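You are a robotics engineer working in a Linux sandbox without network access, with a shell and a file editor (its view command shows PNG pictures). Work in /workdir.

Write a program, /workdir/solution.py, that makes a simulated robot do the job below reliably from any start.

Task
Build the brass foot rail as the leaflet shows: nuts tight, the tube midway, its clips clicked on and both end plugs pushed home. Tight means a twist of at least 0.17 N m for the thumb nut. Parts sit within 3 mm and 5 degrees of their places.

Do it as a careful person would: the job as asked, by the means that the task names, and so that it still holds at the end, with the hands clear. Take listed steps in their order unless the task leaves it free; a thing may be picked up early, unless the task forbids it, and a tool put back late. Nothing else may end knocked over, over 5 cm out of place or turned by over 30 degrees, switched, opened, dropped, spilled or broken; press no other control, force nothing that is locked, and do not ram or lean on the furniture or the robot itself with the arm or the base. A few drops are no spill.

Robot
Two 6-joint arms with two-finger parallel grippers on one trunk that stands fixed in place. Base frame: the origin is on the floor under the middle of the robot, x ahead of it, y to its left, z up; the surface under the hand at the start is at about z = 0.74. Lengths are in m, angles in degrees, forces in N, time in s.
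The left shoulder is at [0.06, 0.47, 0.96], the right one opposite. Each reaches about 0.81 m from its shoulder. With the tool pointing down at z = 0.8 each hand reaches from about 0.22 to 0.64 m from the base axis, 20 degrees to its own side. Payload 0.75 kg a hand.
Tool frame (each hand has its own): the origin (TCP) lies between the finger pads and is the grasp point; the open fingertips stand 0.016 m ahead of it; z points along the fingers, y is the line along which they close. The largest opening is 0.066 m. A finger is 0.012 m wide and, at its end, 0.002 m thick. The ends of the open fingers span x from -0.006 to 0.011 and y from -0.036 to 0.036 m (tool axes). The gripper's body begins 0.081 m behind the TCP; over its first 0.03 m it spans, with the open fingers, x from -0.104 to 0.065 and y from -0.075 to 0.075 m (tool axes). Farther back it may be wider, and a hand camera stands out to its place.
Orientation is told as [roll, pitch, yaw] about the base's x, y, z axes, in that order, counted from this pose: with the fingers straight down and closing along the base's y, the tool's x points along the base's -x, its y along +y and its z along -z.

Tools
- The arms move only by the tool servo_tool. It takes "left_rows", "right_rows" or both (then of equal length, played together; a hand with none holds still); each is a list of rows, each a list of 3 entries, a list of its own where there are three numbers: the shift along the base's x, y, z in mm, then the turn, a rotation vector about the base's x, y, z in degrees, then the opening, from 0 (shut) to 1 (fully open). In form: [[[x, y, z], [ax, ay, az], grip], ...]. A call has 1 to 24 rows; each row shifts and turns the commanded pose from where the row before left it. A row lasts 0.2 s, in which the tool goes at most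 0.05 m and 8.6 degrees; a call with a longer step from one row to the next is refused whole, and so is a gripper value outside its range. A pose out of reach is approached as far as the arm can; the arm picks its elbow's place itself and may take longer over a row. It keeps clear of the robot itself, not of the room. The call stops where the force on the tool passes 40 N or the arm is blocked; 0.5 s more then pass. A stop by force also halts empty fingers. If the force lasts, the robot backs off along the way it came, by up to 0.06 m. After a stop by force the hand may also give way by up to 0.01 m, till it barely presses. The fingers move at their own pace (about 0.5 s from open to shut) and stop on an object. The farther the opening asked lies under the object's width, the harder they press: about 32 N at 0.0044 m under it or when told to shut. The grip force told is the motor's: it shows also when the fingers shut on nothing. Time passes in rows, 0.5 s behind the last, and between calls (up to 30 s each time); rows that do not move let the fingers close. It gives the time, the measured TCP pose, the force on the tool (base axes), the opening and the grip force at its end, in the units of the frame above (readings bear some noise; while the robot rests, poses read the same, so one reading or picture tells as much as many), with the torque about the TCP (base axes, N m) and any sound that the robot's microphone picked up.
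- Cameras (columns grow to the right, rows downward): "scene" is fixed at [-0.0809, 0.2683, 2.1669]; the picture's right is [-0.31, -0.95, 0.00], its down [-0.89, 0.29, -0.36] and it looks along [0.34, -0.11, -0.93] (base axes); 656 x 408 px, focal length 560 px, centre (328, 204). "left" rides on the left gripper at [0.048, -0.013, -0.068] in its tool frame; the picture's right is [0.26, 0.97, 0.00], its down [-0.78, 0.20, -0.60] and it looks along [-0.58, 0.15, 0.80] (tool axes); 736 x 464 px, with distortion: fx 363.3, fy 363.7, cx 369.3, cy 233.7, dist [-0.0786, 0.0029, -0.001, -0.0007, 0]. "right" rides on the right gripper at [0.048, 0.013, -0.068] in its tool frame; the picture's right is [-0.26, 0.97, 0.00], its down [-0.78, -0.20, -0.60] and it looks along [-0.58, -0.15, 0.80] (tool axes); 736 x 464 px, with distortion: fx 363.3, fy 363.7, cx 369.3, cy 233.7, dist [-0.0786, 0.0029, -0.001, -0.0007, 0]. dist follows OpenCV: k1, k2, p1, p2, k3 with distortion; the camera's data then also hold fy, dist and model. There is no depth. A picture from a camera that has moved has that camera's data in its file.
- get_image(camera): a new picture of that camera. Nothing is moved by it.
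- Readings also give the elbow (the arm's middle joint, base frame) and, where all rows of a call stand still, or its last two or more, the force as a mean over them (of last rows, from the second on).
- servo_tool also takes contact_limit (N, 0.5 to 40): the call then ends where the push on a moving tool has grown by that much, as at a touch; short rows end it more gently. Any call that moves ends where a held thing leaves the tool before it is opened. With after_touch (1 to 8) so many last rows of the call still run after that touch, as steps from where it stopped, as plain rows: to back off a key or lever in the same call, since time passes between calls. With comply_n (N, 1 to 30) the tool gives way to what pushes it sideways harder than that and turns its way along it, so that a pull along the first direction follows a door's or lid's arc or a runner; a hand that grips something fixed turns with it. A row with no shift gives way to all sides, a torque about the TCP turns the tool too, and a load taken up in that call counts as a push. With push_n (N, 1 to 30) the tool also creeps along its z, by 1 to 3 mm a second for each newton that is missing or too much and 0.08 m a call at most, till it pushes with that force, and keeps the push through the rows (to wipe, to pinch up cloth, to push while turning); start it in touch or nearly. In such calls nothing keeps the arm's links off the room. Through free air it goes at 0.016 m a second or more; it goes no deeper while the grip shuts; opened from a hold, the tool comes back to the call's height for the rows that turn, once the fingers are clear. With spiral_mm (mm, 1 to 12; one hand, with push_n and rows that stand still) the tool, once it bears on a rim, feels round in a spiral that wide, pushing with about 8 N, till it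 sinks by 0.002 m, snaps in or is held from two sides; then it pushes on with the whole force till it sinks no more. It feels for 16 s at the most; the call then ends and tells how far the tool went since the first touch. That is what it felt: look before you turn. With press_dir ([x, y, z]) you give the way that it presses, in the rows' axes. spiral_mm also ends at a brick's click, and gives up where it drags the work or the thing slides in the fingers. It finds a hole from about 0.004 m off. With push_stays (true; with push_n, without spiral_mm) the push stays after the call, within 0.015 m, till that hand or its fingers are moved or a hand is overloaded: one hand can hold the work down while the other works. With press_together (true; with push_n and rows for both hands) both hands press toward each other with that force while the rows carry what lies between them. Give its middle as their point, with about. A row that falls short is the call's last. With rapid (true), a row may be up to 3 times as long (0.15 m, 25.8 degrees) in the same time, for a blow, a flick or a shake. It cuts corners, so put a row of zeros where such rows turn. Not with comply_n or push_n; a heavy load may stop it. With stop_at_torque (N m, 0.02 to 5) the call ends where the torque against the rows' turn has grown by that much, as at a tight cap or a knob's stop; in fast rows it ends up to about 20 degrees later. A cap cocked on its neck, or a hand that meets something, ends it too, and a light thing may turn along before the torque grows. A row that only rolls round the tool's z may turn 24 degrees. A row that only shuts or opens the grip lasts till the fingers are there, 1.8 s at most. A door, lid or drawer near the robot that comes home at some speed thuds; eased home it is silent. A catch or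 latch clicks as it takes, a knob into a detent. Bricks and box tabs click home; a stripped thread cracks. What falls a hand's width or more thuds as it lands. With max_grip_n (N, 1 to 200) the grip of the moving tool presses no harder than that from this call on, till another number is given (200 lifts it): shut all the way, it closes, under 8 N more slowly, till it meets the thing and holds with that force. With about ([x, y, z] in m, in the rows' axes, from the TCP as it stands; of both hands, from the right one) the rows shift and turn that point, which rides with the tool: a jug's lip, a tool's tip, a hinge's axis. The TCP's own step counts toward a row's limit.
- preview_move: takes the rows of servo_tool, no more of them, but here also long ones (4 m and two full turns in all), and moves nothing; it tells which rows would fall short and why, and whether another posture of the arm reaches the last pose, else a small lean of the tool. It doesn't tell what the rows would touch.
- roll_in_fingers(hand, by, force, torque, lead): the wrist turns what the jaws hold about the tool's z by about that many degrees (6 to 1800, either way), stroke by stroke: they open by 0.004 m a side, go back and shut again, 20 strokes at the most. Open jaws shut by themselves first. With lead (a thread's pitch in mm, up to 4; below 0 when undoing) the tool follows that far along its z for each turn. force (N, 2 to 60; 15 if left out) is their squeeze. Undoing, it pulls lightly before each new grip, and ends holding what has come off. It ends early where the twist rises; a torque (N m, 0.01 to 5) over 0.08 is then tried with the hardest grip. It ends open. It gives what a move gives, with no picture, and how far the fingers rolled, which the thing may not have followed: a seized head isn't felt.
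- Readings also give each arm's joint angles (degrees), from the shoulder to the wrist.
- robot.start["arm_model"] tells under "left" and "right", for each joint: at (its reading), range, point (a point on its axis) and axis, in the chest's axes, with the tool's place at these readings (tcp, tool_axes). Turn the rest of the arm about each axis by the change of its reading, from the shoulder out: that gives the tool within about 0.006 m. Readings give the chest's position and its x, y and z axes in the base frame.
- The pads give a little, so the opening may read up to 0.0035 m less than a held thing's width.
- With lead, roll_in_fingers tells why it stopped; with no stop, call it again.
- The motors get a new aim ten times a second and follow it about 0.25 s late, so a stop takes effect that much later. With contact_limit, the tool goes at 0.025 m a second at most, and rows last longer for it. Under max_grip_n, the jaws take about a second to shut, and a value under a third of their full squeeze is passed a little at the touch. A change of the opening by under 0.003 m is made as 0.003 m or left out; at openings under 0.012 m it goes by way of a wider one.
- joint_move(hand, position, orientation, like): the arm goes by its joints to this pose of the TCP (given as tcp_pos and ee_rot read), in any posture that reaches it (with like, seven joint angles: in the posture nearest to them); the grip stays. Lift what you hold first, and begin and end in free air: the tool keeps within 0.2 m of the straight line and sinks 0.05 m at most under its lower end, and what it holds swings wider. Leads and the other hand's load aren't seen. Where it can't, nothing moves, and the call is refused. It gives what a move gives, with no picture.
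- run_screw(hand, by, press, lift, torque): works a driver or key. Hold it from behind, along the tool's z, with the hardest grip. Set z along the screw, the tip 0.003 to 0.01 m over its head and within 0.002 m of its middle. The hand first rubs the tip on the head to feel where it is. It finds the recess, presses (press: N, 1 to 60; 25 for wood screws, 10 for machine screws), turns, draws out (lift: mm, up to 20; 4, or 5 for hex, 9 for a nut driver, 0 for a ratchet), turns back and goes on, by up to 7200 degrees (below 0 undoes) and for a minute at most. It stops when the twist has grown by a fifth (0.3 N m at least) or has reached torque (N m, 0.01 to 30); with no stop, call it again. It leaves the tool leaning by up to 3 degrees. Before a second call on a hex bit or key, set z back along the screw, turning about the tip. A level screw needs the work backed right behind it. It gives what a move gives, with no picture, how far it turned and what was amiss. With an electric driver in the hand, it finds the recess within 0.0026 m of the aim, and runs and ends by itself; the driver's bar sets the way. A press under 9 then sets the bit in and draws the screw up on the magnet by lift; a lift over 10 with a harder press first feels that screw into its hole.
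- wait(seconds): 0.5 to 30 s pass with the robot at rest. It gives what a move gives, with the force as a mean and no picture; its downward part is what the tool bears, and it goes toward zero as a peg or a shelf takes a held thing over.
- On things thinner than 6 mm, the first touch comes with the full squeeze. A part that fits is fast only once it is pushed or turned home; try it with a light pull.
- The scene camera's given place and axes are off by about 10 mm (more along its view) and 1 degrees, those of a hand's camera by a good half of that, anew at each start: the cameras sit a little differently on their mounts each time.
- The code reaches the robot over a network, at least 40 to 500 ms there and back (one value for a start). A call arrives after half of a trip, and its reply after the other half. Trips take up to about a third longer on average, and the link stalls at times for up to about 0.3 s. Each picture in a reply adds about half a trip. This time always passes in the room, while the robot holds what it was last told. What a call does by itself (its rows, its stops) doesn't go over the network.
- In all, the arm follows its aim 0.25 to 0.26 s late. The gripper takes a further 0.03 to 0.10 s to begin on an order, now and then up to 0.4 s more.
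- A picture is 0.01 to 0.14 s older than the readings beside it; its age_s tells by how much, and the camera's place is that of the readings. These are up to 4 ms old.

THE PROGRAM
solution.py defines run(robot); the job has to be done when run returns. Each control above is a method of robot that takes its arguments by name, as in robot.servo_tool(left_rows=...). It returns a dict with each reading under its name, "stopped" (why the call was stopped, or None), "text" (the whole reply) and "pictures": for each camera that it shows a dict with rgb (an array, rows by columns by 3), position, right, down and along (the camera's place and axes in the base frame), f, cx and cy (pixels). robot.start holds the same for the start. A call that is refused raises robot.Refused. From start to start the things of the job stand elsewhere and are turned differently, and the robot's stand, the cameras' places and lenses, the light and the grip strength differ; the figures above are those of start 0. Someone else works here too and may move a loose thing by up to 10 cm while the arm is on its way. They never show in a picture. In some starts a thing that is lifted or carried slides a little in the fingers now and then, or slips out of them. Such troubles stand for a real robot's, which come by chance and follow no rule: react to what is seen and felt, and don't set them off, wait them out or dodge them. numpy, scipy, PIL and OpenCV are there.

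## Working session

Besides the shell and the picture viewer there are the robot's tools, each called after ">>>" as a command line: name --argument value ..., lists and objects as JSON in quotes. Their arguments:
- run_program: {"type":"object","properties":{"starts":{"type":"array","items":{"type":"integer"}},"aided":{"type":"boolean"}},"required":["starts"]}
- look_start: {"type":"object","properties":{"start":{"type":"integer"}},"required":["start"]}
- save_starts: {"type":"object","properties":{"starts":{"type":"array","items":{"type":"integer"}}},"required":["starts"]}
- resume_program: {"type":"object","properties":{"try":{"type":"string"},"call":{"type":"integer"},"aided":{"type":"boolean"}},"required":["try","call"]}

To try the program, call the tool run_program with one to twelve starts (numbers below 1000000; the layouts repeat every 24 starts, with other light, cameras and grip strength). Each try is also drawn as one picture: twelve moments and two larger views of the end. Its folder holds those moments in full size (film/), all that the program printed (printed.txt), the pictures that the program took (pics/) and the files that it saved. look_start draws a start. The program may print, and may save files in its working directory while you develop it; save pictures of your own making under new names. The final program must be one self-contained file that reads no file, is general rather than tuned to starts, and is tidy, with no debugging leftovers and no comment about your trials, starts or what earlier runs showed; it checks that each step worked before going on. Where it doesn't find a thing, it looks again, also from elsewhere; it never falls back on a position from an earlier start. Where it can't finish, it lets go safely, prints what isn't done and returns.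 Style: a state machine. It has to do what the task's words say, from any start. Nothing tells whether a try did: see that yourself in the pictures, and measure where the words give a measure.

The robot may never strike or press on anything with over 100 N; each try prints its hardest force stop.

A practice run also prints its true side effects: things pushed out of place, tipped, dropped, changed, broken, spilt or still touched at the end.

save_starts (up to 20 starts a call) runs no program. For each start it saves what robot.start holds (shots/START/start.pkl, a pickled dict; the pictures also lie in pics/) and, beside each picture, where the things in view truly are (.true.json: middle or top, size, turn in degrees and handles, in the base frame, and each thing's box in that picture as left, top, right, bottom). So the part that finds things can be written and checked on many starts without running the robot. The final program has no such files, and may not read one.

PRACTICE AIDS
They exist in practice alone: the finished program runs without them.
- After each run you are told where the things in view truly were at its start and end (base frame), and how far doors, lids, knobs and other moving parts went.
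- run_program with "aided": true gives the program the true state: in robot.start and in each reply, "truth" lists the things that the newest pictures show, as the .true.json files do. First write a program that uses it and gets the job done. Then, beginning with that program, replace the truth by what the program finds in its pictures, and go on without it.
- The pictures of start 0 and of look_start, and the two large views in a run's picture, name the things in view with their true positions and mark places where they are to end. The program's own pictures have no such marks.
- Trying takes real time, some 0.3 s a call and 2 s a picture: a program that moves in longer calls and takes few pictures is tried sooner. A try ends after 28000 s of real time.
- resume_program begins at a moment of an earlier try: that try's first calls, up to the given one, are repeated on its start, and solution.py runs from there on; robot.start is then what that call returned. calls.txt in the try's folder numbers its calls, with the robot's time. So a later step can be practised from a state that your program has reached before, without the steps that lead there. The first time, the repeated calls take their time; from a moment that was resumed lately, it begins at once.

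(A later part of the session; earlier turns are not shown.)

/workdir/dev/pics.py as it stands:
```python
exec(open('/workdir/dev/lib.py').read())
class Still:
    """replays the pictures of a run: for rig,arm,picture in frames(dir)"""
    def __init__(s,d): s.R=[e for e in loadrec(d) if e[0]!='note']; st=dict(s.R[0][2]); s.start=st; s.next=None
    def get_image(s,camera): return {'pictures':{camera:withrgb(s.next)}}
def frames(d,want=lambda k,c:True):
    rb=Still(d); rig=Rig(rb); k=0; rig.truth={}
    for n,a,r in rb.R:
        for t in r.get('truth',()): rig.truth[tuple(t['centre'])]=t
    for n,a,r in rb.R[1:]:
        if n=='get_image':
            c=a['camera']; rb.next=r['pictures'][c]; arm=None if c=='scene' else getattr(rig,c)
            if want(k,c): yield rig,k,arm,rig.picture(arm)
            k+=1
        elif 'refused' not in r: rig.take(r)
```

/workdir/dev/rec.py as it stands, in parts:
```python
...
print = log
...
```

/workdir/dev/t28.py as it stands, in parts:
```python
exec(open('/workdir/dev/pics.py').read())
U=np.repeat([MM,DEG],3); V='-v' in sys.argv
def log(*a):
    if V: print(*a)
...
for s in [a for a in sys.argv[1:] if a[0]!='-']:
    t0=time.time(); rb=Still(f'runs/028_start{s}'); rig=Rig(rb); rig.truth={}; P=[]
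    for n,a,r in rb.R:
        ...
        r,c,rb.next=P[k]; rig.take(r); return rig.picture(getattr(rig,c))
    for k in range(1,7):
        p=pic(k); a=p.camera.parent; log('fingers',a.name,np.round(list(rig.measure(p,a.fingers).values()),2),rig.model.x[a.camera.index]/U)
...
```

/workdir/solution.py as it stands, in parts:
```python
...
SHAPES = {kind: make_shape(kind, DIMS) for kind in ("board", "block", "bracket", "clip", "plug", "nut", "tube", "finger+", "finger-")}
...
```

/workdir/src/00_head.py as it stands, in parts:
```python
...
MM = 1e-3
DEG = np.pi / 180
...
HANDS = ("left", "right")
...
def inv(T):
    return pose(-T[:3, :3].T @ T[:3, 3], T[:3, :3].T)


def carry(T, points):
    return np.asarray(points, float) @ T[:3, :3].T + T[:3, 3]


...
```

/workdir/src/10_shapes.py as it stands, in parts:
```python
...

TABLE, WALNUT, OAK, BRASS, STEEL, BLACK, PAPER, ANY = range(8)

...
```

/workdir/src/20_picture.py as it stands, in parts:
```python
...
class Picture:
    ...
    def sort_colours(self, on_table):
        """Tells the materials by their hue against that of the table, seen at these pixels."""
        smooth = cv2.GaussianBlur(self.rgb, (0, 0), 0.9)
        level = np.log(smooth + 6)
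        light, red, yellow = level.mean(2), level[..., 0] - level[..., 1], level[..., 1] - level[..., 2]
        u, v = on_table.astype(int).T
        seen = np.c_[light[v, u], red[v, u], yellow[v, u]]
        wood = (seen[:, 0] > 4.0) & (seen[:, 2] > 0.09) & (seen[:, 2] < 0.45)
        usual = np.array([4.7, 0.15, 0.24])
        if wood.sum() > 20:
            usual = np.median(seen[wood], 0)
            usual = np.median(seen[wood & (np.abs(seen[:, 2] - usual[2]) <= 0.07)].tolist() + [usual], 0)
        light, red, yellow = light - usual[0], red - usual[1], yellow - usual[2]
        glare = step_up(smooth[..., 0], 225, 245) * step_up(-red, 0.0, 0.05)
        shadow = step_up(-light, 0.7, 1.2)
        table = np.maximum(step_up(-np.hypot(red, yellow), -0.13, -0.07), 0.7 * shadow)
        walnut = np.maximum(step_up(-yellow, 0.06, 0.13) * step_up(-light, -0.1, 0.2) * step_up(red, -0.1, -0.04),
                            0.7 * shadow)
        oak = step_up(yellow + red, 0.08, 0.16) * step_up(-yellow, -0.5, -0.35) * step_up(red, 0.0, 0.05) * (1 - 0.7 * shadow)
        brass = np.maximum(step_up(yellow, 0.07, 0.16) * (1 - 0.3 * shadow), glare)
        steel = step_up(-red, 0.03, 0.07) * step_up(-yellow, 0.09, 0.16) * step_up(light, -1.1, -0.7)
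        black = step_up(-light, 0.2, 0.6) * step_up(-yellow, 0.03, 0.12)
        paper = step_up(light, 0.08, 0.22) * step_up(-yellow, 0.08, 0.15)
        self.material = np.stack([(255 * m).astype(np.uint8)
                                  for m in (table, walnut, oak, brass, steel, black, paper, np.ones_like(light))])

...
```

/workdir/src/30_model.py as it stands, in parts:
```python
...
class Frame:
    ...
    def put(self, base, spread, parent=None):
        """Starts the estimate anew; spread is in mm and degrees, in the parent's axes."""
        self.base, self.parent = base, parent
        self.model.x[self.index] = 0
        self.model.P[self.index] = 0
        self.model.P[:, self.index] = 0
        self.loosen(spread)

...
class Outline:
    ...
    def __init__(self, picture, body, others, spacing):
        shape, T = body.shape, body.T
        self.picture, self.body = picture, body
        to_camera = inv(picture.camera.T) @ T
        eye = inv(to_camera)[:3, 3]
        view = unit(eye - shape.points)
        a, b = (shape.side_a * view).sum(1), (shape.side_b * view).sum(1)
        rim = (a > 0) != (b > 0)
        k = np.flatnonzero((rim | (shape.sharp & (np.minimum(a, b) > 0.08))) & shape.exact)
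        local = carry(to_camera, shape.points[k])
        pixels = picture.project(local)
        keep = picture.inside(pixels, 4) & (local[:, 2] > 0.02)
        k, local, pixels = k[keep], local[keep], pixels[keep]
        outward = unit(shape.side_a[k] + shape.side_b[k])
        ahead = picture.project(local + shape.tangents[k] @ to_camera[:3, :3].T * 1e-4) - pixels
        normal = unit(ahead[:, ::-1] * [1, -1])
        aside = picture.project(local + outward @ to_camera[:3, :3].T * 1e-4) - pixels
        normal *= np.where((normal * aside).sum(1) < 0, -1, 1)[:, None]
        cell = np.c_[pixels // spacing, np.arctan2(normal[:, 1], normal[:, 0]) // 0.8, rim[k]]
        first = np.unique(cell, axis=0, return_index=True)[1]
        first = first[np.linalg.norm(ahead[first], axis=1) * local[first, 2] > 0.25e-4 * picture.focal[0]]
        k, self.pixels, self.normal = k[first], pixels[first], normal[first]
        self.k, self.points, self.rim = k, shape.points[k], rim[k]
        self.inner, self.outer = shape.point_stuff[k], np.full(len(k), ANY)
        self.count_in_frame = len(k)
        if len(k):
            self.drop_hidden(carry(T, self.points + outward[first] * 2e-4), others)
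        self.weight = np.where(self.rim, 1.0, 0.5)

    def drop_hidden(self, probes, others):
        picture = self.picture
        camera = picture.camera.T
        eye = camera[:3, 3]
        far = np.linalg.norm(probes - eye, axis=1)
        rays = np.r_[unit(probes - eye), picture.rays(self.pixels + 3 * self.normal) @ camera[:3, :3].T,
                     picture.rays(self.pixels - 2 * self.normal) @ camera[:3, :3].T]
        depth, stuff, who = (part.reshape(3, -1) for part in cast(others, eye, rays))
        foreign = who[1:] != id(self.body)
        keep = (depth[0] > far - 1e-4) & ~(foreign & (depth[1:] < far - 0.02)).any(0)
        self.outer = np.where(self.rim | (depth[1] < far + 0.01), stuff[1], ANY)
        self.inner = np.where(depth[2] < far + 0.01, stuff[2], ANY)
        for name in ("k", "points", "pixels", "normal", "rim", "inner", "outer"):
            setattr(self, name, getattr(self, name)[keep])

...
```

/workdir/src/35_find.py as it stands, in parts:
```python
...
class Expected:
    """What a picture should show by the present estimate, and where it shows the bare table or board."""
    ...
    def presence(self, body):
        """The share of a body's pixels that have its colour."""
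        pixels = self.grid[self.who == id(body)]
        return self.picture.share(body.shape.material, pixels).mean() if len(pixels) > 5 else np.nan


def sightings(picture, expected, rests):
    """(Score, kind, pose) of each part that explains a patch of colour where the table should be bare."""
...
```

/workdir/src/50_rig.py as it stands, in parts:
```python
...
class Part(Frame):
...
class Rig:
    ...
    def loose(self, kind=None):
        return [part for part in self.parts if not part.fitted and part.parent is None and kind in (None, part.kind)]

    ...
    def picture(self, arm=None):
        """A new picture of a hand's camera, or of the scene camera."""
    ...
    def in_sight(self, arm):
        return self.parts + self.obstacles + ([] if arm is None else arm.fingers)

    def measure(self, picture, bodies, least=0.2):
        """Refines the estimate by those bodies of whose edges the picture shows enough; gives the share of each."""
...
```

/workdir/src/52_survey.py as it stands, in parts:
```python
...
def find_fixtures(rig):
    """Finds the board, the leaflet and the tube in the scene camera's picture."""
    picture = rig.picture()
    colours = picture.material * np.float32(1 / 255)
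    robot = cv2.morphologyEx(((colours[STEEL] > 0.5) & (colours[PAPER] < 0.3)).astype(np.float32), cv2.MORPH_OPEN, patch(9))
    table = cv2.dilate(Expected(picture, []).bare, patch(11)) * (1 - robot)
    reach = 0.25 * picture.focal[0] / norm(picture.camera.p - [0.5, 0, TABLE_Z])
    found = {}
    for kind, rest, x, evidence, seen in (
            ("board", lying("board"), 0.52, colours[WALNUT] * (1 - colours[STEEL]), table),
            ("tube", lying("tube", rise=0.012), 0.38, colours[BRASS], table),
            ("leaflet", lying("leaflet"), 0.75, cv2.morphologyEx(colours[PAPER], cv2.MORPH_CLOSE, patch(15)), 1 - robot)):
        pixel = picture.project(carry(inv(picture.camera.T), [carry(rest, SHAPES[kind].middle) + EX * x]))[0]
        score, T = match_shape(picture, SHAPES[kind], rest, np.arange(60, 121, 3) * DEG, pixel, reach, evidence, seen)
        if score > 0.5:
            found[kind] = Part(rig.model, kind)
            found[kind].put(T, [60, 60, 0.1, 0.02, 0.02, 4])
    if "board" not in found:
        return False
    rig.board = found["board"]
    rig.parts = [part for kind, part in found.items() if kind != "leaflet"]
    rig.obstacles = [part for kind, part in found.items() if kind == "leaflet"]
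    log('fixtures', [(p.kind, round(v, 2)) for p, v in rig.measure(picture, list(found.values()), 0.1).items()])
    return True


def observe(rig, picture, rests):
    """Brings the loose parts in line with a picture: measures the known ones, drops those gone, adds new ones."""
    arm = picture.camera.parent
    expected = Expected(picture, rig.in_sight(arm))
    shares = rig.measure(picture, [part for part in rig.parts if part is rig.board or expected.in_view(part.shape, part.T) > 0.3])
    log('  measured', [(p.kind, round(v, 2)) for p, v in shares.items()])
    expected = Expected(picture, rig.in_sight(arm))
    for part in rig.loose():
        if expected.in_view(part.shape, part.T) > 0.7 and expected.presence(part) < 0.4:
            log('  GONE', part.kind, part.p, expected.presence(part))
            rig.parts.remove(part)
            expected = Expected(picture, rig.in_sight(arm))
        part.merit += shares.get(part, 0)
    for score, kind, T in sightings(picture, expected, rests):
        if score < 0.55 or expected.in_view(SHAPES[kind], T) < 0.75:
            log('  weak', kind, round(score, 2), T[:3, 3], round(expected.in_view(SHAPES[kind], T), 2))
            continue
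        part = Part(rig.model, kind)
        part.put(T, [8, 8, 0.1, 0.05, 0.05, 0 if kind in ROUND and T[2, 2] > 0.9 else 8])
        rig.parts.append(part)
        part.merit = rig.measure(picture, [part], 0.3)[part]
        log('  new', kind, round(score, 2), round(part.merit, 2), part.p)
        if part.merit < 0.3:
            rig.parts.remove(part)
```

View /workdir/v/a.png

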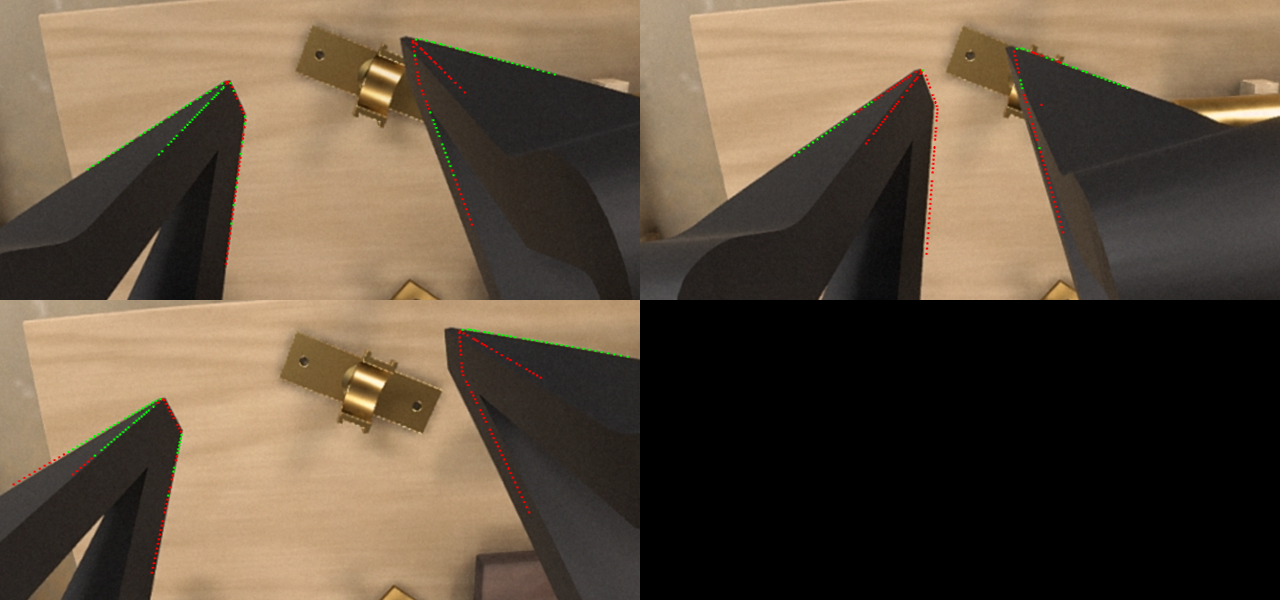

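```bash
cd /workdir; python3 - <<'E'
f='/workdir/src/10_shapes.py'; s=open(f).read()
s=s.replace("BLACK, PAPER, ANY = range(8)","BLACK, PAPER, NOT_BLACK, ANY = range(9)")
open(f,'w').write(s)
f='/workdir/src/20_picture.py'; s=open(f).read()
s=s.replace("black, paper, np.ones_like","black, paper, 1 - black, np.ones_like")
open(f,'w').write(s)
f='/workdir/src/30_model.py'; s=open(f).read()
s=s.replace('''        self.inner = np.where(depth[2]''','''        if self.body.shape.material == BLACK:
            self.outer[self.outer != BLACK] = NOT_BLACK
        self.inner = np.where(depth[2]''')
s=s.replace("        self.count_in_frame = len(k)\n","")
open(f,'w').write(s)
E
cat > dev/t29.py <<'E'
exec(open('/workdir/dev/pics.py').read()); U=np.repeat([MM,DEG],3)
for s in sys.argv[1:]:
  for h in HANDS:
    out=s+h[0]; F=[]; X=[]
    for rig,k,arm,p in frames(f'runs/028_start{s}',lambda k,c:k>0 and c==h):
        arm.camera.put(arm.mount,[3.5,3.5,3.5,.4,.4,.4],arm)
        f=rig.measure(p,arm.fingers,0); F.append(np.mean(list(f.values()))); X.append(carry(inv(arm.camera.local),[0,0,.01]))
    X=np.array(X)*1e3; d=X-np.median(X,0); print(out,np.round(F,2),np.hypot(d[:,0],d[:,1]).round(1),d[:,2].round(1))
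E
python3 dev/t29.py 34 46 47 36 28 37 31 42 24 35 25 43
```

```text
34l [0.71 0.68 0.74 0.81 0.58 0.55 0.64 0.65] [0.2 0.5 0.  0.  0.  0.  0.  0. ] [-0.7 -2.3 -0.   0.  -0.   0.1  0.   0. ]
34r [0.6  0.58 0.69 0.68 0.6  0.55 0.41 0.48] [0.1 0.4 0.  0.  0.  0.1 0.  0. ] [-0.7 -2.4 -0.1 -0.   0.   0.1  0.   0.1]
46l [0.72 0.66 0.79 0.8  0.72 0.59 0.79 0.75] [0.1 0.5 0.  0.  0.  0.  0.  0. ] [-0.6 -2.   0.   0.1 -0.   0.2  0.  -0. ]
46r [0.72 0.7  0.76 0.79 0.7  0.66 0.76 0.71] [0.1 0.3 0.  0.  0.  0.  0.  0. ] [-0.5 -1.4 -0.   0.   0.  -0.   0.   0. ]
47l [0.71 0.74 0.72 0.78 0.66 0.54 0.77 0.71] [0.2 0.8 0.  0.  0.  0.  0.1 0. ] [-0.8 -3.4  0.   0.1 -0.   0.1  0.  -0.1]
47r [0.67 0.69 0.7  0.75 0.66 0.67 0.67 0.67] [0.2 0.7 0.  0.  0.  0.  0.  0. ] [-0.7 -2.8 -0.   0.1  0.   0.   0.1 -0. ]
36l [0.71 0.74 0.76 0.78 0.62 0.59 0.74 0.6 ] [0.  0.5 0.  0.  0.  0.  0.  0. ] [ 0.1 -2.5  0.  -0.   0.   0.1 -0.1 -0. ]
36r [0.67 0.63 0.7  0.71 0.6  0.56 0.71 0.8 ] [0.  0.5 0.  0.  0.  0.1 0.  0. ] [ 0.1 -2.4  0.  -0.  -0.   0.3  0.  -0. ]
28l [0.69 0.63 0.76 0.8  0.61 0.52 0.74 0.66] [0.2 0.3 0.  0.  0.  0.  0.  0. ] [-0.5 -1.1  0.  -0.   0.   0.1 -0.   0.1]
28r [0.66 0.64 0.71 0.73 0.6  0.32 0.58 0.7 ] [0.2 0.2 0.  0.  0.  2.  0.  0. ] [-0.6 -0.9 -0.   0.   0.   6.6 -0.   0. ]
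37l [0.67 0.62 0.69 0.79 0.66 0.56 0.8  0.63] [0.  0.8 0.  0.  0.  0.  0.  0. ] [ 0.  -3.2  0.   0.  -0.   0.  -0.  -0. ]
37r [0.63 0.62 0.7  0.76 0.62 0.55 0.6  0.64] [0.1 0.7 0.  0.  0.  0.1 0.  0. ] [-0.1 -2.9 -0.   0.  -0.   0.2  0.   0. ]
31l [0.69 0.65 0.77 0.8  0.59 0.54 0.68 0.68] [0.1 0.2 0.  0.  0.  0.  0.  0. ] [-0.5 -1.   0.   0.   0.   0.  -0.  -0. ]
31r [0.71 0.7  0.75 0.78 0.66 0.54 0.59 0.75] [0.2 0.1 0.  0.  0.  0.1 0.  0. ] [-0.7 -0.3 -0.   0.  -0.   0.2  0.   0. ]
42l [0.71 0.73 0.71 0.76 0.65 0.61 0.7  0.61] [0.1 0.4 0.  0.  0.  0.  0.  0. ] [-0.6 -2.3  0.   0.   0.   0.  -0.  -0. ]
42r [0.67 0.71 0.75 0.8  0.74 0.62 0.71 0.78] [0.2 0.3 0.  0.  0.  0.  0.  0. ] [-1.  -2.  -0.  -0.   0.   0.1  0.   0. ]
24l [0.69 0.74 0.8  0.82 0.71 0.6  0.79 0.78] [0.2 0.7 0.  0.  0.  0.  0.  0. ] [-1.  -3.   0.   0.  -0.   0.1  0.  -0. ]
24r [0.69 0.61 0.75 0.77 0.75 0.5  0.61 0.69] [0.3 0.7 0.  0.  0.  2.9 0.  0. ] [-1.1 -2.5 -0.   0.   0.   6.8 -0.   0. ]
35l [0.76 0.74 0.78 0.82 0.72 0.66 0.78 0.74] [0.  0.5 0.  0.  0.  0.  0.  0. ] [-0.2 -2.4  0.   0.  -0.   0.1  0.  -0. ]
35r [0.67 0.58 0.71 0.76 0.76 0.63 0.63 0.67] [0.2 0.7 0.  0.  0.  0.1 0.  0. ] [-0.7 -3.  -0.   0.   0.   0.1  0.  -0. ]
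25l [0.77 0.79 0.8  0.82 0.64 0.69 0.76 0.68] [0.2 0.6 0.  0.  0.  0.  0.  0. ] [-0.7 -2.6  0.   0.   0.   0.  -0.  -0. ]
25r [0.67 0.65 0.72 0.75 0.65 0.58 0.69 0.74] [0.2 0.5 0.  0.  0.  0.1 0.  0. ] [-0.7 -2.4  0.  -0.   0.   0.1  0.  -0. ]
43l [0.67 0.71 0.69 0.75 0.63 0.58 0.7  0.55] [0.1 0.4 0.  0.  0.  0.  0.  0. ] [-0.4 -2.2 -0.   0.  -0.   0.1  0.   0.1]
43r [0.58 0.59 0.65 0.65 0.63 0.43 0.54 0.55] [0.1 0.6 0.1 0.1 0.1 3.3 0.1 3.3] [-0.2 -2.6  0.2  0.3  0.3 -7.2  0.3 -7.1]
```

```bash
cd /workdir; python3 - <<'E'
f='/workdir/src/52_survey.py'; s=open(f).read()
s=s.replace("found[kind].put(T, [60, 60, 0.1, 0.02, 0.02, 4])","found[kind].put(T, [60, 60, 2, 1, 1, 4] if kind == \"leaflet\" else [60, 60, 0.1, 0.02, 0.02, 4])")
a=s.index("def observe")
s=s[:a]+'''def observe(rig, picture, rests):
    """Brings the loose parts in line with a picture: measures the known ones, drops those gone, adds new ones."""
    arm = picture.camera.parent
    expected = Expected(picture, rig.in_sight(arm))
    shown = [part for part in rig.loose() if expected.in_view(part.shape, part.T) > 0.3]
    shares = rig.measure(picture, [rig.board] + [body for body in rig.obstacles if body.kind == "leaflet"] + shown, 0.25)
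    log('  measured', [(p.kind, round(v, 2)) for p, v in shares.items()])
    expected = Expected(picture, rig.in_sight(arm))
    for part in shown:
        in_view = expected.in_view(part.shape, part.T)
        part.merit = min(part.merit + in_view * (shares[part] - 0.4), 0.6)
        if part.merit < 0 or in_view > 0.7 and expected.presence(part) < 0.4:
            log('  GONE', part.kind, part.p, expected.presence(part))
            rig.parts.remove(part)
    expected = Expected(picture, rig.in_sight(arm))
    for score, kind, T in sightings(picture, expected, rests):
        if score < 0.6 or expected.in_view(SHAPES[kind], T) < 0.6:
            if score > .6: log('  weak', kind, round(score, 2), T[:3, 3], round(expected.in_view(SHAPES[kind], T), 2))
            continue
        part = Part(rig.model, kind)
        part.put(T, [8, 8, 0.1, 0.05, 0.05, 0 if kind in ROUND and T[2, 2] > 0.9 else 8])
        rig.parts.append(part)
        part.merit = rig.measure(picture, [part], 0.4)[part] - 0.4
        log('  new', kind, round(score, 2), round(part.merit + .4, 2), part.p)
        if part.merit < 0:
            rig.parts.remove(part)
'''
s=s.replace("            found[kind].put(T,","            found[kind].merit = 0.2\n            found[kind].put(T,")
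open(f,'w').write(s)
f='/workdir/dev/t28.py'; s=open(f).read()
s=s.replace("range(1,7)","(5,6)"); open(f,'w').write(s)
E
(python3 dev/t28.py 34 46 47 36 28 37 > /tmp/o1 &  python3 dev/t28.py 31 42 24 35 25 43 > /tmp/o2; wait); cat /tmp/o1 /tmp/o2
```

```text
34 board [9.41 5.11] 89.9 | mean [ 9.21  5.47 -0.13] max [1.45 1.49 0.73] leaflet [7.21 5.09] 22
46 board [-1.72  2.17] 90.0 | mean [-1.88  2.76  0.03] max [1.32 1.31 0.4 ] leaflet [-2.33  2.29] 26
47 board [ 1.83 -4.16] 89.6 | mean [ 1.91 -3.16 -0.24] max [2.95 1.81 0.55] leaflet [ 2.22 -5.78] 25
36 board [3.16 2.76] 90.3 | mean [2.89 2.49 0.18] max [2.17 2.11 0.69] EXTRA clip [0.72 0.24 0.74] 0.46 leaflet [2.73 3.78] 27
28 board [-4.36  2.24] 90.3 | mean [-4.29  1.99  0.25] max [3.72 1.65 0.71] EXTRA clip [0.55 0.46 0.74] 0.60 leaflet [-6.73  3.75] 31
37 board [ 6.09 -5.16] 89.4 | MISSING saddle clip [0.475, 0.553, 0.757] mean [ 5.43 -3.64 -0.32] max [5.22 3.04 0.93] leaflet [ 5.53 -7.1 ] 26
31 board [16.48  6.65] 90.6 | mean [16.9   6.1   0.35] max [5.42 3.66 0.66] leaflet [15.92 10.09] 17
42 board [6.61 8.53] 90.6 | MISSING oak block [0.723, 0.229, 0.749] mean [6.42 8.51 0.38] max [5.11 2.33 0.64] leaflet [ 5.32 11.81] 34
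24 board [ 4.24 -2.83] 89.7 | mean [ 4.31 -2.52 -0.18] max [3.28 1.96 0.61] leaflet [ 3.82 -3.18] 25
35 board [-0.6   7.11] 90.3 | mean [-0.74  6.83  0.11] max [2.75 2.49 0.44] leaflet [-0.7   8.47] 28
25 board [6.82 1.97] 90.4 | mean [6.4  2.06 0.18] max [3.24 2.05 0.38] leaflet [6.46 3.81] 29
43 board [4.28 1.  ] 89.8 | mean [ 3.8   1.62 -0.06] max [2.29 1.76 0.7 ] EXTRA bracket [ 0.53 -0.37  0.74] 0.60 EXTRA clip [0.51 0.4  0.74] 0.60 leaflet [2.86 0.3 ] 27
```

```bash
cd /workdir; python3 dev/t28.py 37 42 43 -v | grep -v measured | grep -v "new nut\|new plug\|fingers" | tr '\n' ';' | cut -c1-2500
```

```text
fixtures [('board', 0.74), ('tube', 0.52), ('leaflet', 0.86)];9 left;  weak block 0.77 [0.62 0.46 0.74] 0.48;10 right;  weak clip 0.61 [ 0.69 -0.22  0.74] 0.3;15 left;16 right;  new bracket 0.86 0.71 [ 0.41 -0.24  0.74];  new clip 0.72 0.21 [ 0.29 -0.2   0.74];13 left;  new block 0.96 0.75 [0.62 0.46 0.74];  new clip 0.85 0.72 [0.32 0.31 0.74];  new clip 0.71 0.15 [0.39 0.35 0.74];14 right;11 left;  new bracket 0.84 0.69 [ 0.29 -0.16  0.74];  new clip 0.75 0.53 [ 0.27 -0.18  0.74];12 right;5 left;  new block 0.95 0.75 [0.4  0.4  0.74];  weak clip 0.81 [0.49 0.55 0.74] 0.48;6 right;  GONE clip [ 0.28 -0.18  0.74] 0.7054645;7 left;  weak clip 0.64 [0.49 0.55 0.74] 0.29;8 right;37 board [ 6.09 -5.16] 89.4 | MISSING saddle clip [0.475, 0.553, 0.757] mean [ 5.43 -3.64 -0.32] max [5.22 3.04 0.93] leaflet [ 5.53 -7.1 ] 14;fixtures [('board', 0.58), ('tube', 0.59), ('leaflet', 0.87)];9 left;  new clip 0.87 0.64 [0.45 0.12 0.74];10 right;  weak plug 0.78 [ 0.55 -0.43  0.74] 0.46;  new clip 0.65 0.14 [0.4  0.23 0.74];15 left;16 right;13 left;  weak clip 0.84 [0.42 0.35 0.74] 0.51;  new block 0.84 0.75 [0.34 0.23 0.74];  weak nut 0.7 [0.72 0.1  0.74] 0.6;14 right;  new bracket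 0.74 0.04 [ 0.32 -0.43  0.74];  new bracket 0.71 0.03 [ 0.31 -0.42  0.74];11 left;  new clip 0.86 0.78 [0.42 0.35 0.74];  weak block 0.74 [0.73 0.24 0.74] 0.47;12 right;5 left;  weak block 0.84 [0.73 0.24 0.74] 0.51;6 right;  new bracket 0.91 0.7 [ 0.67 -0.54  0.74];  new bracket 0.85 0.77 [ 0.32 -0.51  0.74];7 left;  weak block 0.7 [0.73 0.24 0.74] 0.39;8 right;  GONE plug [ 0.33 -0.46  0.74] 0.97379446;  GONE plug [ 0.3  -0.53  0.74] 0.9773109;  new bracket 0.76 0.14 [ 0.31 -0.44  0.74];42 board [6.61 8.53] 90.6 | MISSING oak block [0.723, 0.229, 0.749] mean [6.42 8.51 0.38] max [5.11 2.33 0.64] leaflet [ 5.32 11.81] 14;fixtures [('board', 0.64), ('tube', 0.51), ('leaflet', 0.86)];9 left;  new block 0.94 0.8 [0.63 0.3  0.74];  new clip 0.84 0.63 [0.54 0.2  0.74];  weak clip 0.82 [0.51 0.4  0.74] 0.52;10 right;  new bracket 0.86 0.71 [ 0.53 -0.37  0.74];  new bracket 0.85 0.72 [ 0.53 -0.37  0.74];15 left;16 right;  weak nut 0.65 [ 0.67 -0.28  0.74] 0.58;13 left;  new clip 0.75 0.67 [0.51 0.4  0.74];  new clip 0.74 0.67 [0.51 0.4  0.74];  weak block 0.73 [0.39 0.37 0.74] 0.47;  weak block 0.7 [0.39 0.38 0.74] 0.42;14 right;  weak bracket 0.7 [ 0.27 -0.4   0.74] 0.49;11 left;  weak block 0.7 [0.4  0.37 0.74] 0.46;12 right;5 left;  new block 0.95 0.69 [0.4  0.37 0.74];6 right;  new bracket 0.87 0
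```

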